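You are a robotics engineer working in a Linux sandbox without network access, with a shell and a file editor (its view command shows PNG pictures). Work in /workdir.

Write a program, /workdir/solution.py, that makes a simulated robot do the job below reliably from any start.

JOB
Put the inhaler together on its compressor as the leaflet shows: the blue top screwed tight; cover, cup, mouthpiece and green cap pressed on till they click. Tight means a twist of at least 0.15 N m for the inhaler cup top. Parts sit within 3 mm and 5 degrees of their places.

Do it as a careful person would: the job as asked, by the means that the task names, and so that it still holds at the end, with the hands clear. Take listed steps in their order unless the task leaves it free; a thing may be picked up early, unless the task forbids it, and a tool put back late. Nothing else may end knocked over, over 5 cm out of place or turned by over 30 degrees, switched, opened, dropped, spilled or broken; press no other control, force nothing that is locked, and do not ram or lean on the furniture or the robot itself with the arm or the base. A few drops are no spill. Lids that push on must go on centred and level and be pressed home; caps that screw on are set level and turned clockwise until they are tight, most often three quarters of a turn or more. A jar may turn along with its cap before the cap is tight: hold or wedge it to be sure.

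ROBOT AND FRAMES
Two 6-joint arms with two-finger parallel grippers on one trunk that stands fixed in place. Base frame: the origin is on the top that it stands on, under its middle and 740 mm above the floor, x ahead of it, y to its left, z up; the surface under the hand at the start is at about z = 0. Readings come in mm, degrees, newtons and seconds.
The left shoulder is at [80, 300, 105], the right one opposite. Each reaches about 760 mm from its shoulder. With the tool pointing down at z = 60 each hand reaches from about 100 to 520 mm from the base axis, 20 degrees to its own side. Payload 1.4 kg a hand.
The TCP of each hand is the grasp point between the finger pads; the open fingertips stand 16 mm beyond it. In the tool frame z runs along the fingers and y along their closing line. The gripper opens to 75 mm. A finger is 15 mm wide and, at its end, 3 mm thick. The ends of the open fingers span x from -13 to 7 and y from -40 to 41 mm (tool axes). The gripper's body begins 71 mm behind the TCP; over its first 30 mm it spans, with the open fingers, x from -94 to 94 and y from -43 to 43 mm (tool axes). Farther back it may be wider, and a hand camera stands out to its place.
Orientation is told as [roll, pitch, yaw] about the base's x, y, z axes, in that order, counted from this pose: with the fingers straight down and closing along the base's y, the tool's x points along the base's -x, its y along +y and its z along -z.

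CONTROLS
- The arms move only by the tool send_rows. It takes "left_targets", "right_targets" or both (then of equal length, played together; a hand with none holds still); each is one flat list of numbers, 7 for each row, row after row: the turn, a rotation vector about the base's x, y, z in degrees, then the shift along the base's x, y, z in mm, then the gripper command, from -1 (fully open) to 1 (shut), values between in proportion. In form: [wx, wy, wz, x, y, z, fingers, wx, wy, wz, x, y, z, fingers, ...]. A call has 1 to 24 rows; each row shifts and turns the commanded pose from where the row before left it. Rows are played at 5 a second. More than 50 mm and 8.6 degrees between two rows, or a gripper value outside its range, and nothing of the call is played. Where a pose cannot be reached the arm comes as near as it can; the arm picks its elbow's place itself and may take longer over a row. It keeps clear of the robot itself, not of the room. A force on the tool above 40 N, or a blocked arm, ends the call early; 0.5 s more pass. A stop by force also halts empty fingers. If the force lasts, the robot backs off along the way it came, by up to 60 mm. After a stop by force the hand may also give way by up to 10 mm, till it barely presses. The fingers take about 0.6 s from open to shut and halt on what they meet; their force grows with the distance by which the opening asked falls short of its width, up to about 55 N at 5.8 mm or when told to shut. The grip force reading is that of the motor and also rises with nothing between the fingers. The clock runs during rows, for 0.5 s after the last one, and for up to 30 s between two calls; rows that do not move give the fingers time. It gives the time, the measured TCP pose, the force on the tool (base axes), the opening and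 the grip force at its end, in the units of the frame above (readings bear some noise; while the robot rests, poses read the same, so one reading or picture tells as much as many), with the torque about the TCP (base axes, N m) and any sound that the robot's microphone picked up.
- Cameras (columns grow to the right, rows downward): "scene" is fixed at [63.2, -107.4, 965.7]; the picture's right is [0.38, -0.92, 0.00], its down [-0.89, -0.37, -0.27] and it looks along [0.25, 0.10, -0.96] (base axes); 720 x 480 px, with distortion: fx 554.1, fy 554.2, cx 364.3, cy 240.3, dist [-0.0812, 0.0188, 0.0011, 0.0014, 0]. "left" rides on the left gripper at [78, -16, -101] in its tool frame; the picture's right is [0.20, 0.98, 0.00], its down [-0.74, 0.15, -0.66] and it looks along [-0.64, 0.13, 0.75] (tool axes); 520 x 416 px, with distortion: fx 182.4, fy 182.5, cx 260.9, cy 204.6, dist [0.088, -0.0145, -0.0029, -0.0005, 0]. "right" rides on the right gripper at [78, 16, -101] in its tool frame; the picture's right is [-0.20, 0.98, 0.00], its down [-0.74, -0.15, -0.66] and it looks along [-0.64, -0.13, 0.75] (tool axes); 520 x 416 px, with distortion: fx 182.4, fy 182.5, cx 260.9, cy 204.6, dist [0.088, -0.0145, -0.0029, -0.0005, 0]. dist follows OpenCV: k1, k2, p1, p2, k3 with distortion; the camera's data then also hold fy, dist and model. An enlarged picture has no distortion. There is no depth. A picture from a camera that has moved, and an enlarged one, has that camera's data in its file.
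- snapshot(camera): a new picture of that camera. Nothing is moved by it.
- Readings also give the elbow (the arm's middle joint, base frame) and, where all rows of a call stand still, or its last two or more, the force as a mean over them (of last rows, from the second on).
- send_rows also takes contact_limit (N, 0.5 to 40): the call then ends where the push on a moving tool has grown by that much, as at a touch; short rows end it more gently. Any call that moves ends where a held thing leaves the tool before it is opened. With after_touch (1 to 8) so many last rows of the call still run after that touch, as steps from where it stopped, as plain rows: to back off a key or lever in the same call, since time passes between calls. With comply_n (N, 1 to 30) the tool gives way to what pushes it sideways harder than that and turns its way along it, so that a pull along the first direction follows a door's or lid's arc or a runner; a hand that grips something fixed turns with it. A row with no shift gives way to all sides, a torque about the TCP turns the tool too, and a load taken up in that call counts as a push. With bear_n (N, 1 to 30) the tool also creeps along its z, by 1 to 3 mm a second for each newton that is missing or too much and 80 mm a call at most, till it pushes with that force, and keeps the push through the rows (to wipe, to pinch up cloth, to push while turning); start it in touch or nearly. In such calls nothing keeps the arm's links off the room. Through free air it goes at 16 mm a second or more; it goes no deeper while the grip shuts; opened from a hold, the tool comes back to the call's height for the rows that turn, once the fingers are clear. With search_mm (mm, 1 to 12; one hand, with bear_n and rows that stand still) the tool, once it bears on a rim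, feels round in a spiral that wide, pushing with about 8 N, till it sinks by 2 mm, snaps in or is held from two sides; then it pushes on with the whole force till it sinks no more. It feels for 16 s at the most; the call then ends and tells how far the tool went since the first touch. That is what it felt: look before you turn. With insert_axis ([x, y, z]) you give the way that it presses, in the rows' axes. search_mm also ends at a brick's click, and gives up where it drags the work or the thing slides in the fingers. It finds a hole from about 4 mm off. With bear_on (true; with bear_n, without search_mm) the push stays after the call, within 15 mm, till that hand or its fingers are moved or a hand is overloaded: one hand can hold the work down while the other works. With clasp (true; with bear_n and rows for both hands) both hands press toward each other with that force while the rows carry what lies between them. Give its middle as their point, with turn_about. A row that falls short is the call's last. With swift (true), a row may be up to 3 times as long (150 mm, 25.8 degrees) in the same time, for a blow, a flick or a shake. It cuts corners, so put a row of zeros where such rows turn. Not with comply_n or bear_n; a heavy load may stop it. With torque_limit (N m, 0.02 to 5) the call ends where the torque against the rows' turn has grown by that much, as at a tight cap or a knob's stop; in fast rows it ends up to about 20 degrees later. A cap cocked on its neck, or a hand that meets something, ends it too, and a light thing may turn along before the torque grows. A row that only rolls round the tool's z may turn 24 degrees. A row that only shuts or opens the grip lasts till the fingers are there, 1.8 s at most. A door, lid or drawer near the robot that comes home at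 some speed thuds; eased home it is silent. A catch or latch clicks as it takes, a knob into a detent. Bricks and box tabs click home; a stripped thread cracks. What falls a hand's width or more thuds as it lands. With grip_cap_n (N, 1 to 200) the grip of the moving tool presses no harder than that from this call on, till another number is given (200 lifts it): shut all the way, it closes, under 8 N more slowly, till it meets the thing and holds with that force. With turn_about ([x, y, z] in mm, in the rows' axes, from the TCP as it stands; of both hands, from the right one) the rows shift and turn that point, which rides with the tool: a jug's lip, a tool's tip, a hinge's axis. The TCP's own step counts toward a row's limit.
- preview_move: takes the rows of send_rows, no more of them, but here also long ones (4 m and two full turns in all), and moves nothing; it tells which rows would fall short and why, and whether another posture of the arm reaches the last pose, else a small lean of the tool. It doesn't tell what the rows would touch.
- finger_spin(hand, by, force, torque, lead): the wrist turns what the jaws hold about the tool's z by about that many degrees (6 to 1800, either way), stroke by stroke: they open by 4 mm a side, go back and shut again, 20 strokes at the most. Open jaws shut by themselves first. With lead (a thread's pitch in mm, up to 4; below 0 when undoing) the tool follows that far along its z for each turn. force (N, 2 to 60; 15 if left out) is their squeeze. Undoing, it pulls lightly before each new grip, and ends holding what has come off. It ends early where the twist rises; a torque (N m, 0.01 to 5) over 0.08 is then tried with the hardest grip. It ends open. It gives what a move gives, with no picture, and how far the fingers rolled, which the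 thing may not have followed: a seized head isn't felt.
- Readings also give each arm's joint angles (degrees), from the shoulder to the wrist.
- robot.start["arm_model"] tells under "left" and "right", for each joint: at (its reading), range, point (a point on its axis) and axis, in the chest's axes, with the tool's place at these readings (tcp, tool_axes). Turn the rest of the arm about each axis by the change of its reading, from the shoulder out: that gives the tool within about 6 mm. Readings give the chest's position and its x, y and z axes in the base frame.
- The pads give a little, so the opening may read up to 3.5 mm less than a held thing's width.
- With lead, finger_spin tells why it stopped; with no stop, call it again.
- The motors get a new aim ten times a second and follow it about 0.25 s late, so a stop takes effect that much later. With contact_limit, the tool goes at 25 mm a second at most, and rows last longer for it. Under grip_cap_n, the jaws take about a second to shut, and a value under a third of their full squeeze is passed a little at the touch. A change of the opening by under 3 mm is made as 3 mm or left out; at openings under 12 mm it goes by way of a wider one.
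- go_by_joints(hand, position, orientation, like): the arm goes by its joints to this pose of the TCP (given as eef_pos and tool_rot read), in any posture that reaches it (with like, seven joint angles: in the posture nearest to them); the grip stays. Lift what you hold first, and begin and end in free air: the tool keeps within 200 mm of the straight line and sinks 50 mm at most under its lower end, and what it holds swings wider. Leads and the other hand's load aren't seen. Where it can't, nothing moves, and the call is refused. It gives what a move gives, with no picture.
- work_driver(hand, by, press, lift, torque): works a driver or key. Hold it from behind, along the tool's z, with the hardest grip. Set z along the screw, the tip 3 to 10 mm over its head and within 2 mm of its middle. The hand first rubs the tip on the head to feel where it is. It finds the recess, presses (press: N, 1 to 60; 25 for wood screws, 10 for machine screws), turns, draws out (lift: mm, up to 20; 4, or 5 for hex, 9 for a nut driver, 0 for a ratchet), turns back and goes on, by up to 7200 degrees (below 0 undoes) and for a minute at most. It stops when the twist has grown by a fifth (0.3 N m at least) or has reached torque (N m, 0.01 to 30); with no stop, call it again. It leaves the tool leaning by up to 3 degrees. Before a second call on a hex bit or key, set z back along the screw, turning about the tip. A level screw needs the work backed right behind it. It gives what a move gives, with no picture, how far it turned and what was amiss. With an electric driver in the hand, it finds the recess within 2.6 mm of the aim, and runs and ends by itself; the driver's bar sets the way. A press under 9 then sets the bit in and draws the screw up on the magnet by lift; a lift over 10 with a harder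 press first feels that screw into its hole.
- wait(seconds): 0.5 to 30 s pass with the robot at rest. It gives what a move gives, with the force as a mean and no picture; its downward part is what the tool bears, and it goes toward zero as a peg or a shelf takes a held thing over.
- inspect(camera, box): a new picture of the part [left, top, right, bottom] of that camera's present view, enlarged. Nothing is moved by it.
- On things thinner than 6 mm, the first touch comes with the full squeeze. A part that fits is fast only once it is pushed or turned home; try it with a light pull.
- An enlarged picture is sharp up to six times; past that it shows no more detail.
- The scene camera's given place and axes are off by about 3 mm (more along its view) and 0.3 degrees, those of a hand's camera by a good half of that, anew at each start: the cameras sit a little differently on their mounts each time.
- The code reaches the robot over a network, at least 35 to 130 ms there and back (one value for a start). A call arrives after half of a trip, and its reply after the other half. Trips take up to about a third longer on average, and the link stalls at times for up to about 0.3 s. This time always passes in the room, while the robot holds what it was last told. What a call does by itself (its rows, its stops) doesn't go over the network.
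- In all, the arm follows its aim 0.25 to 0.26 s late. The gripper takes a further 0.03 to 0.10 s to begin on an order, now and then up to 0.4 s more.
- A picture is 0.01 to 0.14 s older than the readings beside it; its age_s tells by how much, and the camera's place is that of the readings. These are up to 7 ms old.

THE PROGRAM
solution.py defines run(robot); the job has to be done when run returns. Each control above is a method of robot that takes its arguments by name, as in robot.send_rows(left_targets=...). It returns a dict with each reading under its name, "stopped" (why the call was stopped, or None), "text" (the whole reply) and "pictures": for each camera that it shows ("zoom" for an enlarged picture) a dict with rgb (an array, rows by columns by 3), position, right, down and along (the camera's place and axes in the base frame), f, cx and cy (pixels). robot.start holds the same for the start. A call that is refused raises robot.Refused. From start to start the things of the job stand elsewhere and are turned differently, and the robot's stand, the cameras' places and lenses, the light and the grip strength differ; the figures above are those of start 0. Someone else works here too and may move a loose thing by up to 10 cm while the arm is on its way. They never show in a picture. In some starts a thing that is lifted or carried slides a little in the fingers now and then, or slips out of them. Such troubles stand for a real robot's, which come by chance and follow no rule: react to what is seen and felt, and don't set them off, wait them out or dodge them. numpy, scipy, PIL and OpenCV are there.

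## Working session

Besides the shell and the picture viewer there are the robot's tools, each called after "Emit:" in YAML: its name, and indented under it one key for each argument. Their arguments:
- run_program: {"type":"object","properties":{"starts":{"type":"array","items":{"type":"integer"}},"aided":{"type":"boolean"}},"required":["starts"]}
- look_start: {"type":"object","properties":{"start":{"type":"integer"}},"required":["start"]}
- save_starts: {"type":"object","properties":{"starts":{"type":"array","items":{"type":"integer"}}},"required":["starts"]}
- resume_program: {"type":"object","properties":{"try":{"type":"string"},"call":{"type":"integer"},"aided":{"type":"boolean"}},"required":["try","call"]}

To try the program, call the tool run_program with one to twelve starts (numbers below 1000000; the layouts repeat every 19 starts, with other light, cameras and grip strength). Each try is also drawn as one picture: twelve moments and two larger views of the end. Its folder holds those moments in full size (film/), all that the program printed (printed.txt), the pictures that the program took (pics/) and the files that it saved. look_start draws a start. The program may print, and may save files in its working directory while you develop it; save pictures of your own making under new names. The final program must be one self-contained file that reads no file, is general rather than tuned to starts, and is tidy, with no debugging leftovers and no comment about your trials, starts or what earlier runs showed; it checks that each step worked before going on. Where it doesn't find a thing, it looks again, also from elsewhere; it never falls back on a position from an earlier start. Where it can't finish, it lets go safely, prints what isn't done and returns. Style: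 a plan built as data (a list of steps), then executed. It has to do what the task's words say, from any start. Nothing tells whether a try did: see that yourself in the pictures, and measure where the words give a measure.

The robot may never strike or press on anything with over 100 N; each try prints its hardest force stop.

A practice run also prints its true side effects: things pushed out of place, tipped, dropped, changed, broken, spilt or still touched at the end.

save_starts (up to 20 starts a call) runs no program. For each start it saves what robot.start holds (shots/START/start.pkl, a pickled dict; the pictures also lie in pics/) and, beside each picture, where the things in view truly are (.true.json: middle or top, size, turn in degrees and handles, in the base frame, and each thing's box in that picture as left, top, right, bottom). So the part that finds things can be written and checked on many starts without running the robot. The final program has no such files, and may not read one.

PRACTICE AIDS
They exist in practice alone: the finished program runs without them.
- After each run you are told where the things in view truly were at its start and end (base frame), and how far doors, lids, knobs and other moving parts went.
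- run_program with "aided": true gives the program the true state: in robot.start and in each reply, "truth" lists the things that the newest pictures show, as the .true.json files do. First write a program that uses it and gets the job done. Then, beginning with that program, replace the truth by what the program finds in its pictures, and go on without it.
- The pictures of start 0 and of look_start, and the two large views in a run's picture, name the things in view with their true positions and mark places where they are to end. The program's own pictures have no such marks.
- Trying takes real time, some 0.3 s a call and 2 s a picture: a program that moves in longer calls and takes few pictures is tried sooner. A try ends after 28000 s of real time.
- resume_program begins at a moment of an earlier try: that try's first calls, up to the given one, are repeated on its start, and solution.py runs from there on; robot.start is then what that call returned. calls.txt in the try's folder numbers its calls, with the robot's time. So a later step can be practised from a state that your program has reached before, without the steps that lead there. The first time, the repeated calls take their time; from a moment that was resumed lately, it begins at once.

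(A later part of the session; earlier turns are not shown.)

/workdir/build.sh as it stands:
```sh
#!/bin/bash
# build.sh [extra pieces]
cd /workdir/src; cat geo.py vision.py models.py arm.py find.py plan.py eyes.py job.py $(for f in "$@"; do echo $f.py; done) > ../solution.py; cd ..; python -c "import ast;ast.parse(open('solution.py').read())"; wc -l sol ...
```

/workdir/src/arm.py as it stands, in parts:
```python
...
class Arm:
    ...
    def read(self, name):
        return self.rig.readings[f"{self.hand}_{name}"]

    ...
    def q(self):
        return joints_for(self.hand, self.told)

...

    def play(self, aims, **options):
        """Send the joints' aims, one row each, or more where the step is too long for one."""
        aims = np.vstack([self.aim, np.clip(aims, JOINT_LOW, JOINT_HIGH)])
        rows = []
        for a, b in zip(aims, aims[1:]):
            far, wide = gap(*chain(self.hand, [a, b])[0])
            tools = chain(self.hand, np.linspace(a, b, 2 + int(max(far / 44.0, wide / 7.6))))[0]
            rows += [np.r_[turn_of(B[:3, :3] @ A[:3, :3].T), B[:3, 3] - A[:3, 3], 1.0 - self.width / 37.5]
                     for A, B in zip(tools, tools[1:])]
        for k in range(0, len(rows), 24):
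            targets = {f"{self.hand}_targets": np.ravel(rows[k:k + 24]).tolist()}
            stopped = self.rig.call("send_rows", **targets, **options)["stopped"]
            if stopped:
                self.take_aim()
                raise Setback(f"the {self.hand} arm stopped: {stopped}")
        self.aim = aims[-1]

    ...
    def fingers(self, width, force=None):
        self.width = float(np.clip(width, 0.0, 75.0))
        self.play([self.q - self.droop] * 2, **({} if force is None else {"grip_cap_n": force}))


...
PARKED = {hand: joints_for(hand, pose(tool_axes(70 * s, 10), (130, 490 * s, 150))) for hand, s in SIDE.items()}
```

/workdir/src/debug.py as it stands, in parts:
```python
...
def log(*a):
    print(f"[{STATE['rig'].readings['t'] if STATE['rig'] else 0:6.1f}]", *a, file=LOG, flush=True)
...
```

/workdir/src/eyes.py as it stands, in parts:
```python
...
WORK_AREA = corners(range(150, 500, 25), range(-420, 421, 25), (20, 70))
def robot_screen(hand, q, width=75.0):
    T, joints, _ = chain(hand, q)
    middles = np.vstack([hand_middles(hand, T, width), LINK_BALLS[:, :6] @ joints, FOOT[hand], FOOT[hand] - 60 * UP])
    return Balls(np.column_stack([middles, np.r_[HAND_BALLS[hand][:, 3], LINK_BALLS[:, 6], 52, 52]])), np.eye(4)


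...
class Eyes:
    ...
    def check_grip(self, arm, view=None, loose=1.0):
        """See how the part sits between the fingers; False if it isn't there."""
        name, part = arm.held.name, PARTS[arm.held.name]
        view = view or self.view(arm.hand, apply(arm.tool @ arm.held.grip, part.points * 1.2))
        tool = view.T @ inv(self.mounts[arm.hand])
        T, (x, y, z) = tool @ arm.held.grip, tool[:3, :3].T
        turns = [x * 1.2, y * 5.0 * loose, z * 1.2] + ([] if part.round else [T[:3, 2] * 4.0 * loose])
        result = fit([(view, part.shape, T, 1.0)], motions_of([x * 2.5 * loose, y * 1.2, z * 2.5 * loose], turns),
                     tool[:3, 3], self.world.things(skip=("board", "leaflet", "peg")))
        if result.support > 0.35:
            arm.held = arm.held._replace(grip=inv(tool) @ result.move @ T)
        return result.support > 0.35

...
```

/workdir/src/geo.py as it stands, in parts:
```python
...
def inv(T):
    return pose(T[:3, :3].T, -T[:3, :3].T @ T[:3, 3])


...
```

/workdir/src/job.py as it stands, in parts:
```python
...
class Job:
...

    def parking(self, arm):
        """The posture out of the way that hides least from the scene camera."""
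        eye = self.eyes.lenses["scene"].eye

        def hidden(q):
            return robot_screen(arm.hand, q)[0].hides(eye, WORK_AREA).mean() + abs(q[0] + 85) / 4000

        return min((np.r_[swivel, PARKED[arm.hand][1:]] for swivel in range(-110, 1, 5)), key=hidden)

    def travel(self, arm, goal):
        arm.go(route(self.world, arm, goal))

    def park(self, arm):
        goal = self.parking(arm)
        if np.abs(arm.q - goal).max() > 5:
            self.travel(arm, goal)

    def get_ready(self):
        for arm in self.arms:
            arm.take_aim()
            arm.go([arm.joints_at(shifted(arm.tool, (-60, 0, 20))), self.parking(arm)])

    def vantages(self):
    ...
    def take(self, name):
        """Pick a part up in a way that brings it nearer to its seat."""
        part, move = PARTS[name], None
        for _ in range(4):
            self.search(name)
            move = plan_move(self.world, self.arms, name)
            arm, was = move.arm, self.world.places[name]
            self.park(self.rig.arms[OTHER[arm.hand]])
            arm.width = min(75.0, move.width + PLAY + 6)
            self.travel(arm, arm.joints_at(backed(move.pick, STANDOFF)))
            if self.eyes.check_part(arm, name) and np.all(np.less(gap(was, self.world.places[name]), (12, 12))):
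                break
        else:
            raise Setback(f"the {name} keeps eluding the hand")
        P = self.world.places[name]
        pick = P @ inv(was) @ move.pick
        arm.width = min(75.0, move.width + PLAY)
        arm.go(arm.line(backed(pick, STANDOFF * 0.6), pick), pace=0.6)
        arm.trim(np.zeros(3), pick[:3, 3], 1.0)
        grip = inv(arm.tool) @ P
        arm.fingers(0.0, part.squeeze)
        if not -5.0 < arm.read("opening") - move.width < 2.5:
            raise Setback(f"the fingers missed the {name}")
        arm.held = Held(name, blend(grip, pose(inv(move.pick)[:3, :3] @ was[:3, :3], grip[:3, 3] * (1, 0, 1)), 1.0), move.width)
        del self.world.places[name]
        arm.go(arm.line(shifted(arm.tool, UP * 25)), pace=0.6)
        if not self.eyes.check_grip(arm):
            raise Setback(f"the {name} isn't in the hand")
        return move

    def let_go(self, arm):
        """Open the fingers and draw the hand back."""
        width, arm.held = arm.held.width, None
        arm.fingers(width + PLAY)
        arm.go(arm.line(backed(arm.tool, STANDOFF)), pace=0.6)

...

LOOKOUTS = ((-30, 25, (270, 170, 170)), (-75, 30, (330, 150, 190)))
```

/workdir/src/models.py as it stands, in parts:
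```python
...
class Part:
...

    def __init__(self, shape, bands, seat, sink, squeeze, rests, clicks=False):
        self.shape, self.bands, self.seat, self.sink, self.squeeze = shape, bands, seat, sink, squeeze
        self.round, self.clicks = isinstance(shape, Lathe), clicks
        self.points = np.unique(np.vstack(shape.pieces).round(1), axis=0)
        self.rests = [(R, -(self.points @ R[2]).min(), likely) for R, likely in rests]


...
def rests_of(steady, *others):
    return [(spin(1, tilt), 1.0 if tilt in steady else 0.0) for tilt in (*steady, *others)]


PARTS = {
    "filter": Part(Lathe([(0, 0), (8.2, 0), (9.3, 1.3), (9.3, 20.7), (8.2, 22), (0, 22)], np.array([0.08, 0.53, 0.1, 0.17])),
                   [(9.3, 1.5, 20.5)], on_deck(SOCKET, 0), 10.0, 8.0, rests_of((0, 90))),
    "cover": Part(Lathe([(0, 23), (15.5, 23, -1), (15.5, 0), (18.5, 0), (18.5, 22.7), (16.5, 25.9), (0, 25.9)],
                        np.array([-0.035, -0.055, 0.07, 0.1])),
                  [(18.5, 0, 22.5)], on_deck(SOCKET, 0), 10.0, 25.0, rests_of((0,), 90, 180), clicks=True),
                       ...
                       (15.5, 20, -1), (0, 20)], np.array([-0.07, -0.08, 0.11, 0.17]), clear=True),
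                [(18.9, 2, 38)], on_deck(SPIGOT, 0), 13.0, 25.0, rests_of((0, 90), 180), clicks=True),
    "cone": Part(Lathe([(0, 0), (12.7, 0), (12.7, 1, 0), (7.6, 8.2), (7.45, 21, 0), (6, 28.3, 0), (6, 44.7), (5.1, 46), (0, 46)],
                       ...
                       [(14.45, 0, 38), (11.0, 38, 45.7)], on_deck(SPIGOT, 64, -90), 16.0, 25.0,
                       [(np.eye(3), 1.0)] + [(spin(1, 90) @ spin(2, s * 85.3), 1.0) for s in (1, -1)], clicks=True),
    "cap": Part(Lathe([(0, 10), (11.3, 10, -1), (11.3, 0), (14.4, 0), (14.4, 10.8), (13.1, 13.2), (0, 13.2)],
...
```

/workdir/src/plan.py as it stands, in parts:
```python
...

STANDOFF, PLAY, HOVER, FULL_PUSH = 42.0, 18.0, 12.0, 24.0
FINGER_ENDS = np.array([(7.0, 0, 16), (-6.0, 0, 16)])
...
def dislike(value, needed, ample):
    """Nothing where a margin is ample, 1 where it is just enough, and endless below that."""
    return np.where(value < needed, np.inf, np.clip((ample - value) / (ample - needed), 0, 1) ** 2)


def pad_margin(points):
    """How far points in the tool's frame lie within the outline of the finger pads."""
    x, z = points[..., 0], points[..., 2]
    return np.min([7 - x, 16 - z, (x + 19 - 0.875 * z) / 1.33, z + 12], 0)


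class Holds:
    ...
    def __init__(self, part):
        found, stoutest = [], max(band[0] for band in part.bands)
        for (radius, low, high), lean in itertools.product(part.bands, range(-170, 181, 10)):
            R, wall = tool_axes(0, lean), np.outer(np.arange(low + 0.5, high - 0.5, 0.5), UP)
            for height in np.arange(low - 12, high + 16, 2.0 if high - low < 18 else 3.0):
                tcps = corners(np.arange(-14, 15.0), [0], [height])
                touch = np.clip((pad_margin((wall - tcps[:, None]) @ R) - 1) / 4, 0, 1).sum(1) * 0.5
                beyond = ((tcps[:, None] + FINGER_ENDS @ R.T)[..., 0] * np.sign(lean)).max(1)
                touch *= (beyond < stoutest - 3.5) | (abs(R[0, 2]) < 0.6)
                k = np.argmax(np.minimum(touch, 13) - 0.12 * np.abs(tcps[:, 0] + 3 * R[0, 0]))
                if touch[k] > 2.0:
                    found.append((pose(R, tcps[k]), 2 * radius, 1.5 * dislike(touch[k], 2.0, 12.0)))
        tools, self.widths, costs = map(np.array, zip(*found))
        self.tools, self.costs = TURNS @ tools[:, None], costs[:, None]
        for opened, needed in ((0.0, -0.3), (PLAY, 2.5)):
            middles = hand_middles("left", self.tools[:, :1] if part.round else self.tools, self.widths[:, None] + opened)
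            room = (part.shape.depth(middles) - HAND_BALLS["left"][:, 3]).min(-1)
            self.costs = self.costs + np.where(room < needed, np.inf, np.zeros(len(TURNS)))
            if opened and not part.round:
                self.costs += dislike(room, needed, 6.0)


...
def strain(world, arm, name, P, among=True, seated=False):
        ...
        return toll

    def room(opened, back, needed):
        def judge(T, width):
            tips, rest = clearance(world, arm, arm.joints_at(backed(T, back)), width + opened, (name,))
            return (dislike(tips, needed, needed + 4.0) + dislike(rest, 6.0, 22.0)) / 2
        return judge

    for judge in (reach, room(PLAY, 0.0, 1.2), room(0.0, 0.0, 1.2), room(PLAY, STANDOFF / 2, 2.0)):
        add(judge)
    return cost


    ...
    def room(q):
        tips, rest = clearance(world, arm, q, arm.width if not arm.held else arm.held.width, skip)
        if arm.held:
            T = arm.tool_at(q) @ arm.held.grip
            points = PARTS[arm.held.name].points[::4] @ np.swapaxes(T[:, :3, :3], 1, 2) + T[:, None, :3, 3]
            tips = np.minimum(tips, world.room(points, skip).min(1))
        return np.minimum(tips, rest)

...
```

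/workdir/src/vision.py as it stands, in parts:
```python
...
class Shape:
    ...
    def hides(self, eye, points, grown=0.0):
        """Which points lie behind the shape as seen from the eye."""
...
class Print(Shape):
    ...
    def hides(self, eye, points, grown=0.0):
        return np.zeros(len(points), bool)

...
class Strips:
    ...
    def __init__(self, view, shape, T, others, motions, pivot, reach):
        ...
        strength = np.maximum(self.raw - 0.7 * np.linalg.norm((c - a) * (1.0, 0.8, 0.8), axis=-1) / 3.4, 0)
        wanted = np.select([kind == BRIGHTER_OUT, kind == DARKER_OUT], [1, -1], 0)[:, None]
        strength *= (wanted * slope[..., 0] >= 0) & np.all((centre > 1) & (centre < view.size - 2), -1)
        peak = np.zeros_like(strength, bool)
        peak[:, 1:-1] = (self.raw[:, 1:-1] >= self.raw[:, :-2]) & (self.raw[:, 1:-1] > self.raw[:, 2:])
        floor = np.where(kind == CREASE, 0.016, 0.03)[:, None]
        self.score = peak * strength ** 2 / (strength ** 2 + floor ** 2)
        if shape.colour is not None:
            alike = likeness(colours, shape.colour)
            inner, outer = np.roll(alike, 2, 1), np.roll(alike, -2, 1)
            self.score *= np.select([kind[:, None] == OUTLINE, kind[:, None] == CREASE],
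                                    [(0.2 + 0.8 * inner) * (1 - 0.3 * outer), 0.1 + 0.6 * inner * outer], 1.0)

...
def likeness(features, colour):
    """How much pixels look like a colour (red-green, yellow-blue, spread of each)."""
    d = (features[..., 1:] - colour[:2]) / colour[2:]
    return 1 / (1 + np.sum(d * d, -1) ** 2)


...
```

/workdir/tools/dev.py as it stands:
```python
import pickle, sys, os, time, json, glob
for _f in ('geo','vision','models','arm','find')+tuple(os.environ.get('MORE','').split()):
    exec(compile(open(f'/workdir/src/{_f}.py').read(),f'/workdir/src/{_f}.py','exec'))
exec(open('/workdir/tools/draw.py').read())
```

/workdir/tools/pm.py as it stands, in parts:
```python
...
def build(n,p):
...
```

```bash
cd /workdir && python - <<'E'
p='src/plan.py'; s=open(p).read()
s=s.replace("2.0 if high - low < 18 else 3.0","max(1.0, (high - low) / 12)")
s=s.replace("np.clip((pad_margin((wall - tcps[:, None]) @ R) - 1) / 4, 0, 1)","np.clip((pad_margin((wall - tcps[:, None]) @ R) - 0.5) / 4, 0, 1)")
s=s.replace("stoutest - 3.5","stoutest - 2.2").replace("touch[k] > 2.0","touch[k] > 1.5").replace("1.5 * dislike(touch[k], 2.0, 12.0)","2.0 * dislike(touch[k], 1.5, 12.0)")
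s=s.replace("((0.0, -0.3), (PLAY, 2.5))","((0.0, -0.3), (part.play, 1.5))").replace("dislike(room, needed, 6.0)","dislike(room, needed, 4.5)")
s=s.replace("room(PLAY,","room(part.play,").replace("STANDOFF, PLAY, HOVER, FULL_PUSH = 42.0, 18.0, 12.0, 24.0","STANDOFF, HOVER, FULL_PUSH = 42.0, 12.0, 24.0")
open(p,'w').write(s)
p='src/models.py'; s=open(p).read()
s=s.replace("rests, clicks=False):","rests, clicks=False, play=14.0):").replace("self.round, self.clicks = isinstance(shape, Lathe), clicks","self.round, self.clicks, self.play = isinstance(shape, Lathe), clicks, play")
s=s.replace("rests_of((0, 90), 180), clicks=True)","rests_of((0, 90), 180), clicks=True, play=22.0)").replace("for s in (1, -1)], clicks=True)","for s in (1, -1)], clicks=True, play=10.0)")
open(p,'w').write(s)
p='src/job.py'; s=open(p).read()
s=s.replace("move.width + PLAY + 6","move.width + part.play + 12").replace("min(75.0, move.width + PLAY)","move.width + part.play")
s=s.replace('''        width, arm.held = arm.held.width, None
        arm.fingers(width + PLAY)''','''        width, arm.held = arm.held.width + PARTS[arm.held.name].play, None
        arm.fingers(width)''')
open(p,'w').write(s)
E
python tools/t14.py 0 filter 2 mouthpiece | grep -v ^all; python tools/t13.py 0 1 2 3 4 5 6 7| grep -E "filter|mouth"
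```

```text
left src -110: 23..24(2) | 60: 28..28(1) | 70: 26..26(1) | 80: 23..24(2) | 90: 23..23(1) | 110: 18..18(1) | 120: 16..16(1)
left dst -50: 28..28(1) | -40: 28..28(1) | -30: 28..31(3) | 30: 29..31(2) | 40: 28..29(2) | 50: 28..28(1) | 60: 26..28(2) | 70: 23..26(3)
right src -80: 23..26(3) | -70: 24..26(2) | -50: 24..28(3)
right dst -50: 28..28(1) | -40: 28..28(1) | -30: 28..31(3) | -20: 29..32(3) | -10: 29..31(2) | 10: 29..31(2) | 20: 29..32(3) | 30: 29..31(2) | 40: 28..29(2) | 50: 28..28(1) | 60: 26..28(2) | 70: 23..26(3)
left src 70: 51c..52c(2) | 80: 48c..50c(3) | 90: 48c..48c(1) | 100: 47c..47c(1)
left dst -70: 54c..54c(1) | -60: 16..54c(5) | -50: 16..55c(5) | -40: 16..56c(7) | -30: 20..57c(6) | 20: 20..57c(13) | 30: 16..57c(14) | 40: 20..56c(13) | 50: 16..55c(13) | 60: 16..54c(13) | 70: 13..52c(13) | 80: 10..50c(14) | 90: 10..48c(14)
right src -50: 55c..55c(1)
right dst 50: 42..55c(4) | 60: 16..54c(11) | 70: 13..52c(13) | 80: 10..50c(14) | 90: 10..48c(14)
filter (763, 24, 4, 4) 18312 0.1
mouthpiece (1565, 24, 4, 4) 6036 0.6
0 filter left final cost 7.3 w 18.6 alpha 70 h 26 [ 82.  32.  94.  68. 105. -47.] [ 52.  15. 121. -24. 110.   8.] 0.3s
0 mouthpiece left final cost 3.9 w 28.9 alpha 50 h 39 [ 65.  35.  87.  20. 125.  36.] [ 51.  22.  74.  57. 134.  53.] 0.3s
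1 filter right final cost 5.1 w 18.6 alpha 30 h 28 [  70.   23.  108.   44.  120. -100.] [  9.  23.  92.  60.  60. 100.] 0.7s
1 no way to take the mouthpiece to its place
2 filter left final cost 5.1 w 18.6 alpha 30 h 28 [ 71.   8. 128.  44. 120. -90.] [  48.   21.   95.   59.  120. -101.] 0.8s
2 mouthpiece left final cost 9.5 w 22.0 alpha 80 h 48 [ 65.  26.  99.  49. 117. -32.] [ -4. -16. 136. -10.  30. -18.] 2.7s
3 filter left final cost 5.1 w 18.6 alpha 30 h 28 [ 26.  19. 115.  64.  65.  53.] [ 67.  30.  81.  64. 120. -99.] 0.7s
3 mouthpiece right via [293.  90.  22.] tilt 90 cost 13.4 w 28.9 alpha 70 h 7 [  3.  22. 100.  38.  95.  27.] [ 61.  34.  83.  50. 105.  60.] 2.5s
3 mouthpiece right final cost 8.9 w 22.0 alpha 70 h 51 [  76.   18.  116.   23.  105. -103.] [  6. -18. 125.  29.  29. -42.] 2.7s
4 filter left final cost 5.1 w 18.6 alpha 30 h 28 [  4.  22. 111.  64.  65.  55.] [ 13.  12. 106.  63.  60.  88.] 0.7s
4 no way to take the mouthpiece to its place
5 filter left final cost 5.1 w 18.6 alpha 30 h 28 [ 84.  12. 124.  44. 120. -92.] [ 13.  15. 103.  59.  60.  97.] 0.7s
5 no way to take the mouthpiece to its place
6 filter left final cost 5.1 w 18.6 alpha 30 h 28 [ 79.  26. 104.  52. 120. -87.] [ 22.  14. 104.  58.  60.  98.] 0.7s
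6 mouthpiece left via [293. 190.  22.] tilt 90 cost 12.7 w 28.9 alpha 100 h 4 [20. 38. 78. 58. 77. 67.] [ 15.  15. 112.  60.  78.  13.] 2.4s
6 mouthpiece right final cost 8.4 w 22.0 alpha 60 h 54 [ 83.  51.  64.  57. 119. -98.] [ 27.  -1. 104.  40.  39. -45.] 2.3s
7 no way to take the filter to its place
7 mouthpiece right final cost 8.6 w 22.0 alpha 70 h 52 [ 12.  26. 101.  68.  76.  56.] [ 24.   9.  99.  28.  28. -43.] 2.6s
```

```bash
cd /workdir && ls src && ./build.sh debug x1
```

```text
arm.py
debug.py
e1.py
e2.py
e3.py
e4.py
e5.py
e6.py
exp_common.py
eyes.py
find.py
geo.py
job.py
models.py
plan.py
vision.py
x1.py
1697 solution.py
```

Emit:
run_program:
  starts: [20,21,23]
  aided: true

```text
start 20: the program ran to its end; ended at 42 s after 25 calls; force stops 0; side effects: nb filter is still touched; picture: runs/012_start20/film.png
truly, at the start (base frame, mm): inhaler compressor middle [385.0, -127.0, 49.0], turned -164.0 degrees; felt air filter middle [301.0, 12.0, 19.0], turned -45.0 degrees; mist jet cone middle [447.0, 13.0, 31.0], turned 7.0 degrees; air filter cover middle [229.0, 129.0, 21.0], turned -143.0 degrees; inhaler medicine cup middle [256.0, -292.0, 27.0], turned -2.0 degrees; inhaler cup top middle [446.0, -337.0, 29.0], turned -67.0 degrees; inhaler mouthpiece middle [374.0, -240.0, 20.0], turned 23.0 degrees; air valve cap middle [218.0, 202.0, 7.0], turned -61.0 degrees; blue work board middle [335.0, -103.0, 11.0], turned -92.0 degrees; inhaler leaflet middle [598.0, -125.0, 133.0], turned -91.0 degrees
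truly, at the end (base frame, mm): inhaler compressor middle [385.0, -127.0, 49.0], turned -164.0 degrees; felt air filter middle [301.0, 14.0, 19.0], turned -45.0 degrees; mist jet cone middle [447.0, 13.0, 31.0], turned 7.0 degrees; air filter cover middle [229.0, 129.0, 21.0], turned -143.0 degrees; inhaler cup top middle [446.0, -337.0, 29.0], turned -67.0 degrees; inhaler mouthpiece middle [374.0, -240.0, 20.0], turned 23.0 degrees; air valve cap middle [218.0, 202.0, 7.0], turned -61.0 degrees; blue work board middle [335.0, -103.0, 11.0], turned -92.0 degrees; inhaler leaflet middle [598.0, -125.0, 133.0], turned -91.0 degrees
in run
    arm,tool=job.bring(name); q=arm.joints_at(tool)
             ~~~~~~~~~^^^^^^
  File "solution.py", line 1592, in bring
    move = self.take(name)
  File "solution.py", line 1550, in take
    raise Setback(f"the fingers missed the {name}")
<run_path>.Setback: the fingers missed the filter

start 21: the program ran to its end; ended at 77 s after 33 calls; force stops 0; side effects: none; picture: runs/012_start21/film.png
truly, at the start (base frame, mm): inhaler compressor middle [408.0, 136.0, 49.0], turned 92.0 degrees; felt air filter middle [265.0, 87.0, 19.0], turned 27.0 degrees; mist jet cone middle [429.0, 14.0, 31.0], turned 126.0 degrees; air filter cover middle [447.0, 333.0, 21.0], turned -165.0 degrees; inhaler medicine cup middle [228.0, -117.0, 27.0], turned -14.0 degrees; inhaler cup top middle [429.0, -139.0, 29.0], turned 35.0 degrees; inhaler mouthpiece middle [324.0, 42.0, 20.0], turned -75.0 degrees; air valve cap middle [205.0, 408.0, 7.0], turned -35.0 degrees; blue work board middle [335.0, 93.0, 11.0], turned -88.0 degrees; inhaler leaflet middle [595.0, 97.0, 133.0], turned -90.0 degrees
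truly, at the end (base frame, mm): inhaler compressor middle [408.0, 136.0, 49.0], turned 92.0 degrees; felt air filter middle [265.0, 87.0, 19.0], turned 27.0 degrees; mist jet cone middle [429.0, 14.0, 31.0], turned 126.0 degrees; air filter cover middle [447.0, 333.0, 21.0], turned -165.0 degrees; inhaler medicine cup middle [228.0, -117.0, 27.0], turned -14.0 degrees; inhaler cup top middle [429.0, -139.0, 29.0], turned 35.0 degrees; inhaler mouthpiece middle [324.0, 42.0, 20.0], turned -75.0 degrees; air valve cap middle [205.0, 408.0, 7.0], turned -35.0 degrees
 recent call last):
  File "solution.py", line 1678, in run
    job.get_ready(); job.search('compressor',*PARTS)
                     ~~~~~~~~~~^^^^^^^^^^^^^^^^^^^^^
  File "solution.py", line 1526, in search
    raise Setback("not found: " + ", ".join(missing()))
<run_path>.Setback: not found: cap

start 23: the program ran to its end; ended at 91 s after 62 calls; force stops 0; side effects: nb cover is still touched; picture: runs/012_start23/film.png
truly, at the start (base frame, mm): inhaler compressor middle [339.0, 60.0, 49.0], turned -90.0 degrees; felt air filter middle [305.0, 176.0, 19.0], turned 175.0 degrees; mist jet cone middle [435.0, 170.0, 31.0], turned 171.0 degrees; air filter cover middle [228.0, 193.0, 21.0], turned 66.0 degrees; inhaler medicine cup middle [188.0, 146.0, 22.0], turned 112.0 degrees; inhaler cup top middle [375.0, -203.0, 29.0], turned 58.0 degrees; inhaler mouthpiece middle [454.0, 17.0, 20.0], turned 167.0 degrees; air valve cap middle [206.0, 334.0, 11.0], turned -179.0 degrees; blue work board middle [339.0, 60.0, 11.0], turned -90.0 degrees; inhaler leaflet middle [614.0, 53.0, 133.0], turned -91.0 degrees
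truly, at the end (base frame, mm): inhaler compressor middle [339.0, 60.0, 49.0], turned -90.0 degrees; mist jet cone middle [435.0, 170.0, 31.0], turned 171.0 degrees; air filter cover middle [338.0, 110.0, 113.0], turned -84.0 degrees; inhaler medicine cup middle [188.0, 146.0, 22.0], turned 112.0 degrees; inhaler cup top middle [375.0, -203.0, 29.0], turned 58.0 degrees; inhaler mouthpiece middle [454.0, 17.0, 20.0], turned 167.0 degrees; air valve cap middle [206.0, 334.0, 11.0], turned -179.0 degrees; blue work board middle [339.0, 60.0, 11.0], turned -90.0 degrees; inhaler leaflet middle [614.0, 53.0, 133.0], turned -91.0 degrees
 File "solution.py", line 1636, in g
    t = time.time(); r = f(*a, **k); after(r, time.time() - t, *a, **k); return r
                         ~^^^^^^^^^
  File "solution.py", line 1462, in find_seat
    raise Setback(f"the {name} isn't in the hand")
<run_path>.Setback: the cover isn't in the hand
```

```bash
cd /workdir && cut -c1-230 runs/012_start23/log.txt | grep -v "^  *File\|^    " ; echo; grep -v recognise runs/012_start20/log.txt | head -6| cut -c1-230;  grep -n "cap" runs/012_start21/log.txt | cut -c1-200 | head; tail -8 runs/012_start20/calls.txt | cut -c1-200; cat tools/mont.py
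```

```text
[  17.5] compressor [334.   59.4   0. ] -89.8 ov001 compressor true [339.0, 60.0, 49.0] yaw -90.0 tilt 0 z [8.0, 89.0]
[  17.5]  recognise cone 0.74 [429.2 169.5  31. ] tilt 0 dir 129 0.4s ov002 cone true [435.0, 170.0, 31.0] yaw 171.0 tilt 0 z [8.0, 54.0]
[  17.5]  recognise cap 0.73 [200.  332.5   9. ] tilt 20 dir 110 0.4s ov003 cap true [206.0, 334.0, 11.0] yaw -179.0 tilt 19 z [-1.0, 23.0]
[  17.5]  recognise top 0.59 [ 370.7 -203.2   29.1] tilt 0 dir -3 0.7s ov004 top true [375.0, -203.0, 29.0] yaw 58.0 tilt 0 z [8.0, 50.0]
[  17.5]  recognise filter 0.82 [299.3 175.1  19. ] tilt 0 dir 145 0.4s ov005 filter true [305.0, 176.0, 19.0] yaw 175.0 tilt 0 z [8.0, 30.0]
[  17.5]  recognise mouthpiece 0.84 [466.5  12.9  22.6] tilt 90 dir 77 1.2s ov006 mouthpiece true [454.0, 17.0, 20.0] yaw 167.0 tilt 90 z [2.0, 38.0]
[  17.5]  recognise cover 0.25 [ 34.1 214.5  18.5] tilt 90 dir 1 0.6s ov007 cover true [228.0, 193.0, 21.0] yaw 66.0 tilt 0 z [8.0, 34.0]
[  17.5]  recognise cover 0.78 [222.4 191.8  21. ] tilt 0 dir -10 0.6s ov008 cover true [228.0, 193.0, 21.0] yaw 66.0 tilt 0 z [8.0, 34.0]
[  17.5]  recognise cup 0.54 [183.3 144.4  20.3] tilt 103 dir -162 0.7s ov009 cup true [188.0, 146.0, 22.0] yaw 112.0 tilt 103 z [-6.0, 51.0]
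[  17.5]  recognise cup 0.31 [ 64.7 215.2  18.9] tilt 90 dir -180 0.5s ov010 cup true [188.0, 146.0, 22.0] yaw 112.0 tilt 103 z [-6.0, 51.0]
[  17.5]  recognise cup 0.27 [  46.6 -217.    18.9] tilt 90 dir 180 0.6s ov011 cup true [188.0, 146.0, 22.0] yaw 112.0 tilt 103 z [-6.0, 51.0]
[  17.5] plan filter left final cost 5.1 w 18.6 alpha 30 h 28 q [  3.  18. 116.  61.  63.  60.] [ 14.  11. 107.  62.  60.  89.] 1.0s
[  33.3]  correct left sup 0.53 n 365 move [ 3.7 -0.2 -2.5] [ 0.1 -2.7  0.2] err [ 0.1  0.4 -0.1  2.1 -0.   0.1  4.6  0.9  0.5] 0.2s ov012
[  33.3]  recognise filter 0.81 [299. 175.  19.] tilt 0 dir -74 0.2s ov013 filter true [305.0, 176.0, 19.0] yaw 175.0 tilt 0 z [8.0, 30.0]
[  39.6]  grip filter sup 0.53 n 84 [-0.8  0.3 -0.2] [-0.5  0.3 -0.3] op 17.8 5.4 ov014
[  39.6]  route 2 0.3s
[  46.3]  grip filter sup 0.58 n 85 [-0.3  0.   0.3] [-0.   0.6 -0. ] op 17.8 5.2 
[  46.3]  correct left sup 0.68 n 208 move [-0.4 -2.9  2.5] [-0.5 -0.3  0.1] err [-0.1  0.5  0.2  2.3  0.3 -0.4  6.2  0.5  0.3] 0.1s ov015 ov016
[  46.3] seat filter miss [-1.5  4.5 17.7] tilt 0.8 filter true [337.0, 109.0, 106.0] yaw -169.0 tilt 1 z [95.0, 117.0]
[  52.8]  grip filter sup 0.58 n 84 [0. 0. 0.] [ 0.3 -0.3  0.1] op 17.8 4.7 
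[  52.8]  correct left sup 0.71 n 180 move [0.9 0.6 0.5] [-0.1 -0.   0.1] err [-0.   0.5  0.2  2.3  0.4 -0.3  5.9  0.5  0.3] 0.1s ov017 ov018
[  52.8] seat filter miss [-0.9 -0.9 15.3] tilt 0.3 filter true [337.0, 104.0, 103.0] yaw -169.0 tilt 0 z [92.0, 114.0]
[  55.9]  grip filter sup 0.57 n 84 [ 0.  -0.  -0.1] [-0.   0.1 -0. ] op 17.8 4.5 
[  55.9]  correct left sup 0.73 n 174 move [0.1 0.1 0.2] [-0.1 -0.   0.1] err [-0.   0.5  0.2  2.4  0.4 -0.4  6.   0.4  0.3] 0.1s ov019 ov020
[  55.9] seat filter miss [ 0.3  0.1 14.9] tilt 0.2 filter true [338.0, 105.0, 103.0] yaw -169.0 tilt 0 z [92.0, 114.0]
[  58.5]   down [ 0.2 -0.9  0.6] F [-0.2  1.9  2.5] op 17.8 clicks 0
[  59.9]   F2 [-0.1 -0.5 -0.4] F [-2.3  2.1  3.8] op 17.8 clicks 0
[  61.3]   F4 [ 0.1 -0.1 -1.2] F [0.4 1.8 6.8] op 17.8 clicks 0
[  62.8]   eased [ 0.2 -0.9  0. ] F [-0.5  1.9  3.3] op 17.8 clicks 0
[  62.8]  grip filter sup 0.55 n 74 [ 0.3 -0.  -1.5] [0.1 1.1 0. ] op 17.8 4.9 
[  62.8]  correct left sup 0.75 n 184 move [-0.4 -0.9 -0.9] [-0.1  0.1 -0. ] err [-0.1  0.4  0.1  2.4  0.5 -0.4  6.2  0.4  0.4] 0.1s ov021 ov022
[  62.8] seat filter miss [ 0.7 -0.   2.6] tilt 1.3 filter true [339.0, 105.0, 89.0] yaw -167.0 tilt 1 z [78.0, 100.0]
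[  66.5]  correct left sup 0.52 n 268 move [0.8 2.6 0.4] [ 0.9 -0.1  0. ] err [-0.1  0.4  0.4  2.3 -0.  -0.5  6.4  0.2 -0. ] 0.1s ov023
[  66.5] END filter true [339.0, 105.0, 87.0] yaw -167.0 tilt 0 z [76.0, 98.0]
[  66.5] plan cover left final cost 3.2 w 37.0 alpha 10 h 22 q [ 30. -15. 138.  52. 100.  76.] [ 39.  13.  95.  65.  81. -65.] 1.1s
[  66.5]  route 2 0.1s
[  72.9]  correct left sup 0.55 n 225 move [ 1.  -0.9  1.7] [-0.5 -0.2 -0.2] err [-0.3  0.3  0.6  2.5  0.1 -0.6  6.9 -0.8 -0.4] 0.2s ov024
[  72.9]  recognise cover 0.71 [222.5 191.6  21.4] tilt 0 dir 55 0.4s ov025 cover true [228.0, 193.0, 21.0] yaw 66.0 tilt 0 z [8.0, 34.0]
[  79.2]  grip cover sup 0.56 n 218 [-0.6  0.3  0.6] [ 0.1  0.2 -0. ] op 35.9 22.2 ov026
[  79.2]  route 2 0.1s
[  91.0]  grip cover sup 0.27 n 206 [-0. -0. -0.] [0. 0. 0.] op 35.9 21.8 
[  91.0] Traceback (most recent call last):
<run_path>.Setback: the cover isn't in the hand


[  14.8] compressor [ 387.7 -122.4    0. ] -163.4 ov001 compressor true [385.0, -127.0, 49.0] yaw -164.0 tilt 0 z [8.0, 89.0]
[  14.8] plan filter right final cost 5.1 w 18.6 alpha 30 h 28 q [ 71.  27. 103.  48. 120. -95.] [ 10.  24.  91.  61.  60. 100.] 1.1s
[  14.8]  route 2 0.1s
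[  38.4]  correct right sup 0.81 n 79 move [ 1.3 -2.1  9.8] [ 0.6 -1.3 -0.4] err [-0.1  0.7  0.4 -0.4 -1.1 -0.5  1.3  2.1 -1. ] 0.1s ov012
[  42.2] Traceback (most recent call last):
  File "solution.py", line 1681, in run
3:[  16.4]  recognise cap 0.37 [200.6 404.7   6.6] tilt 0 dir -47 0.5s ov003 cap true [205.0, 408.0, 7.0] yaw -35.0 tilt 0 z [0.0, 13.0]
22:<run_path>.Setback: not found: cap
18 21.8 s inspect
19 28.8 s send_rows
20 34.2 s send_rows
21 38.4 s send_rows
22 38.4 s snapshot
23 38.6 s inspect
24 41.2 s send_rows
25 42.2 s send_rows
import sys, numpy as np, cv2
out=sys.argv[1]; cols=int(sys.argv[2]); W=int(sys.argv[3]); fs=sys.argv[4:]
ims=[]
for f in fs:
    im=cv2.imread(f); s=W/im.shape[1]; im=cv2.resize(im,None,fx=s,fy=s,interpolation=cv2.INTER_AREA)
    cv2.putText(im,f.split('/')[-1][:-4],(4,14),0,0.45,(0,255,255),1); ims.append(im)
H=max(i.shape[0] for i in ims); rows=-(-len(ims)//cols)
M=np.zeros((rows*H,cols*W,3),np.uint8)
for k,im in enumerate(ims): M[k//cols*H:k//cols*H+im.shape[0],k%cols*W:k%cols*W+im.shape[1]]=im[:,:W]
cv2.imwrite(out,M)
```

```bash
cd /workdir && ls runs/012_start23/pics | tail -3; grep "recognise filter" runs/012_start20/log.txt | cut -c1-200; python tools/mont.py pics/a.png 4 390 runs/012_start20/ov012.jpg runs/012_start20/ov013.jpg runs/012_start21/ov003.jpg runs/012_start23/ov012.jpg runs/012_start23/ov019.jpg runs/012_start23/ov020.jpg runs/012_start23/ov026.jpg $(ls runs/012_start23/pics/*.png | tail -1)
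```

```text
075_left.png
076_zoom.json
076_zoom.png
[  14.8]  recognise filter 0.81 [302.4  16.2  19. ] tilt 0 dir 173 0.4s ov005 filter true [301.0, 12.0, 19.0] yaw -45.0 tilt 0 z [8.0, 30.0]
[  38.4]  recognise filter 0.61 [302.4  15.9  20.2] tilt 0 dir 19 0.2s ov013 filter true [301.0, 12.0, 19.0] yaw -45.0 tilt 0 z [8.0, 30.0]
```

View /workdir/pics/a.png

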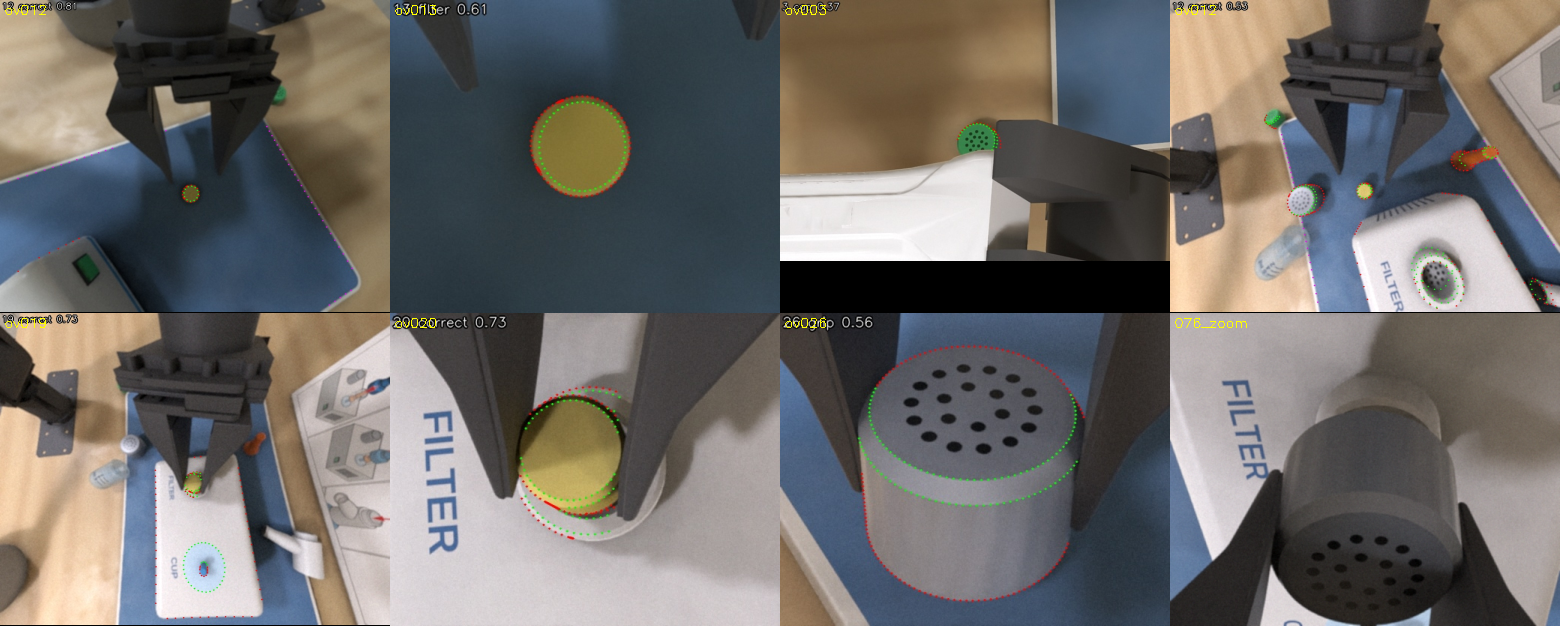

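```bash
cd /workdir && python - <<'E'
p='src/vision.py'; s=open(p).read()
s=s.replace('''            alike = likeness(colours, shape.colour)
''','''            own = np.median(colours[:, max(0, self.half - 8):self.half - 2, 1:], (0, 1)) - shape.colour[:2]
            alike = likeness(colours, shape.colour + np.r_[np.clip(own, -shape.colour[2:], shape.colour[2:]), 0, 0])
''')
open(p,'w').write(s)
p='src/arm.py'; s=open(p).read()
s=s.replace('''    def play(self, aims, **options):''','''    def play(self, aims, last_width=None, **options):''')
s=s.replace('''        for k in range(0, len(rows), 24):
''','''        if last_width is not None:
            self.width = last_width
            rows += [np.r_[np.zeros(6), 1.0 - last_width / 37.5]] * 2
        for k in range(0, len(rows), 24):
''')
s=s.replace('''        self.width = float(np.clip(width, 0.0, 75.0))
        self.play([self.q - self.droop] * 2, **({} if force is None else {"grip_cap_n": force}))''','''        """Open or shut the fingers and wait till they stand still."""
        self.play([self.q - self.droop], min(width, 75.0), **({} if force is None else {"grip_cap_n": force}))
        for _ in range(4 if force else 0):
            before = self.read("opening")
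            self.play([self.aim])
            if abs(self.read("opening") - before) < 0.3:
                break''')
open(p,'w').write(s)
p='src/eyes.py'; s=open(p).read()
s=s.replace('''        if result.support > 0.35:
            arm.held = arm.held._replace(grip=inv(tool) @ result.move @ T)
        return result.support > 0.35''','''        if result.support > 0.25:
            arm.held = arm.held._replace(grip=inv(tool) @ result.move @ T)
        return abs(arm.read("opening") - arm.held.width + 1.0) < 3.5''')
open(p,'w').write(s)
p='src/job.py'; s=open(p).read()
old=s[s.index("    def parking(self, arm):"):s.index("    def travel(")]
new='''    def parkings(self, arm):
        """The posture out of the way that hides least from the scene camera, and one that shows the rest."""
        postures = [np.r_[swivel, PARKED[arm.hand][1:]] for swivel in range(-110, 1, 5)]
        hidden = np.array([robot_screen(arm.hand, q)[0].hides(self.eyes.lenses["scene"].eye, WORK_AREA) for q in postures])
        best = np.argmin(hidden.mean(1) + [abs(q[0] + 85) / 8000 for q in postures])
        return postures[best], postures[np.argmin((hidden * (0.1 + hidden[best])).sum(1))]

'''
s=s.replace(old,new)
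s=s.replace('''    def park(self, arm):
        goal = self.parking(arm)''','''    def park(self, arm, choice=0):
        goal = self.parkings(arm)[choice]''').replace("self.parking(arm)])","self.parkings(arm)[0]])")
s=s.replace('''        for arm in self.arms:
            self.park(arm)
        yield "scene"
''','''        for choice in (0, 1):
            for arm in self.arms:
                self.park(arm, choice)
            yield "scene"
''')
s=s.replace("LOOKOUTS = ((-30, 25, (270, 170, 170)), (-75, 30, (330, 150, 190)))","LOOKOUTS = ((10, 35, (330, 330, 170)), (-30, 25, (270, 170, 170)), (-75, 30, (330, 150, 190)))")
s=s.replace('''f"the fingers missed the {name}"''','''f"the fingers missed the {name}: they are {arm.read('opening')} mm apart"''')
open(p,'w').write(s)
E
./build.sh debug x1; cat > tools/lg.sh <<'E'
#!/bin/bash
# lg.sh RUN PATTERN
for d in /workdir/runs/$1_start*; do echo "== $d"; grep -E "$2" $d/log.txt | sed -e 's/ \+/ /g; s/\[ /[/g; s/\.0\b//g' | cut -c1-${3:-190}; done
E
chmod +x tools/lg.sh
```

```text
1705 solution.py
```

Emit:
run_program:
  starts: [20,21,23]
  aided: true

```text
start 20: the program ran to its end; ended at 310 s after 194 calls; force stops 0; side effects: nb top is still touched; picture: runs/013_start20/film.png
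truly, at the start (base frame, mm): inhaler compressor middle [385.0, -127.0, 49.0], turned -164.0 degrees; felt air filter middle [301.0, 12.0, 19.0], turned -45.0 degrees; mist jet cone middle [447.0, 13.0, 31.0], turned 7.0 degrees; air filter cover middle [229.0, 129.0, 21.0], turned -143.0 degrees; inhaler medicine cup middle [256.0, -292.0, 27.0], turned -2.0 degrees; inhaler cup top middle [446.0, -337.0, 29.0], turned -67.0 degrees; inhaler mouthpiece middle [374.0, -240.0, 20.0], turned 23.0 degrees; air valve cap middle [218.0, 202.0, 7.0], turned -61.0 degrees; blue work board middle [335.0, -103.0, 11.0], turned -92.0 degrees; inhaler leaflet middle [598.0, -125.0, 133.0], turned -91.0 degrees
truly, at the end (base frame, mm): inhaler compressor middle [385.0, -127.0, 49.0], turned -164.0 degrees; mist jet cone middle [346.0, -138.0, 115.0], turned 1.0 degrees; air filter cover middle [429.0, -114.0, 89.0], turned -96.0 degrees; inhaler medicine cup middle [347.0, -138.0, 100.0], turned -129.0 degrees; inhaler cup top middle [348.0, -139.0, 156.0], turned -66.0 degrees; inhaler mouthpiece middle [374.0, -240.0, 21.0], turned 20.0 degrees; air valve cap middle [218.0, 202.0, 7.0], turned -61.0 degrees; blue work board middle [335.0, -103.0, 11.0], turned -92.0 degrees; inhaler leaflet middle [598.0, -125.0, 133.0], turned -91.0 degrees
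truly, parts that move: left sliding door slides from 0 (shut) to 519 (open) mm: 519 at the start, 519 to 519 on the way, 519 at the end
ution.py", line 1644, in g
    t = time.time(); r = f(*a, **k); after(r, time.time() - t, *a, **k); return r
                         ~^^^^^^^^^
  File "solution.py", line 1474, in find_seat
    raise Setback("the compressor isn't where it was")
<run_path>.Setback: the compressor isn't where it was

start 21: the program ran to its end; ended at 83 s after 37 calls; force stops 0; side effects: none; picture: runs/013_start21/film.png
truly, at the start (base frame, mm): inhaler compressor middle [408.0, 136.0, 49.0], turned 92.0 degrees; felt air filter middle [265.0, 87.0, 19.0], turned 27.0 degrees; mist jet cone middle [429.0, 14.0, 31.0], turned 126.0 degrees; air filter cover middle [447.0, 333.0, 21.0], turned -165.0 degrees; inhaler medicine cup middle [228.0, -117.0, 27.0], turned -14.0 degrees; inhaler cup top middle [429.0, -139.0, 29.0], turned 35.0 degrees; inhaler mouthpiece middle [324.0, 42.0, 20.0], turned -75.0 degrees; air valve cap middle [205.0, 408.0, 7.0], turned -35.0 degrees; blue work board middle [335.0, 93.0, 11.0], turned -88.0 degrees; inhaler leaflet middle [595.0, 97.0, 133.0], turned -90.0 degrees
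truly, at the end (base frame, mm): inhaler compressor middle [408.0, 136.0, 49.0], turned 92.0 degrees; felt air filter middle [265.0, 87.0, 19.0], turned 27.0 degrees; mist jet cone middle [429.0, 14.0, 31.0], turned 126.0 degrees; air filter cover middle [447.0, 333.0, 21.0], turned -165.0 degrees; inhaler medicine cup middle [228.0, -117.0, 27.0], turned -14.0 degrees; inhaler cup top middle [429.0, -139.0, 29.0], turned 35.0 degrees; inhaler mouthpiece middle [324.0, 42.0, 20.0], turned -75.0 degrees; air valve cap middle [205.0, 408.0, 7.0], turned -35.0 degrees
 recent call last):
  File "solution.py", line 1686, in run
    job.get_ready(); job.search('compressor',*PARTS)
                     ~~~~~~~~~~^^^^^^^^^^^^^^^^^^^^^
  File "solution.py", line 1534, in search
    raise Setback("not found: " + ", ".join(missing()))
<run_path>.Setback: not found: cap

start 23: the program ran to its end; ended at 163 s after 118 calls; force stops 0; side effects: none; picture: runs/013_start23/film.png
truly, at the start (base frame, mm): inhaler compressor middle [339.0, 60.0, 49.0], turned -90.0 degrees; felt air filter middle [305.0, 176.0, 19.0], turned 175.0 degrees; mist jet cone middle [435.0, 170.0, 31.0], turned 171.0 degrees; air filter cover middle [228.0, 193.0, 21.0], turned 66.0 degrees; inhaler medicine cup middle [188.0, 146.0, 22.0], turned 112.0 degrees; inhaler cup top middle [375.0, -203.0, 29.0], turned 58.0 degrees; inhaler mouthpiece middle [454.0, 17.0, 20.0], turned 167.0 degrees; air valve cap middle [206.0, 334.0, 11.0], turned -179.0 degrees; blue work board middle [339.0, 60.0, 11.0], turned -90.0 degrees; inhaler leaflet middle [614.0, 53.0, 133.0], turned -91.0 degrees
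truly, at the end (base frame, mm): inhaler compressor middle [339.0, 60.0, 49.0], turned -90.0 degrees; mist jet cone middle [435.0, 170.0, 31.0], turned 171.0 degrees; air filter cover middle [339.0, 106.0, 89.0], turned -85.0 degrees; inhaler medicine cup middle [188.0, 145.0, 22.0], turned 113.0 degrees; inhaler cup top middle [375.0, -203.0, 29.0], turned 58.0 degrees; inhaler mouthpiece middle [454.0, 17.0, 20.0], turned 167.0 degrees; air valve cap middle [206.0, 334.0, 11.0], turned -178.0 degrees; blue work board middle [339.0, 60.0, 11.0], turned -90.0 degrees; inhaler leaflet middle [614.0, 53.0, 133.0], turned -91.0 degrees
           ~~~~~~~~~^^^^^^
  File "solution.py", line 1600, in bring
    move = self.take(name)
  File "solution.py", line 1558, in take
    raise Setback(f"the fingers missed the {name}: they are {arm.read('opening')} mm apart")
<run_path>.Setback: the fingers missed the cup: they are 0.0 mm apart
```

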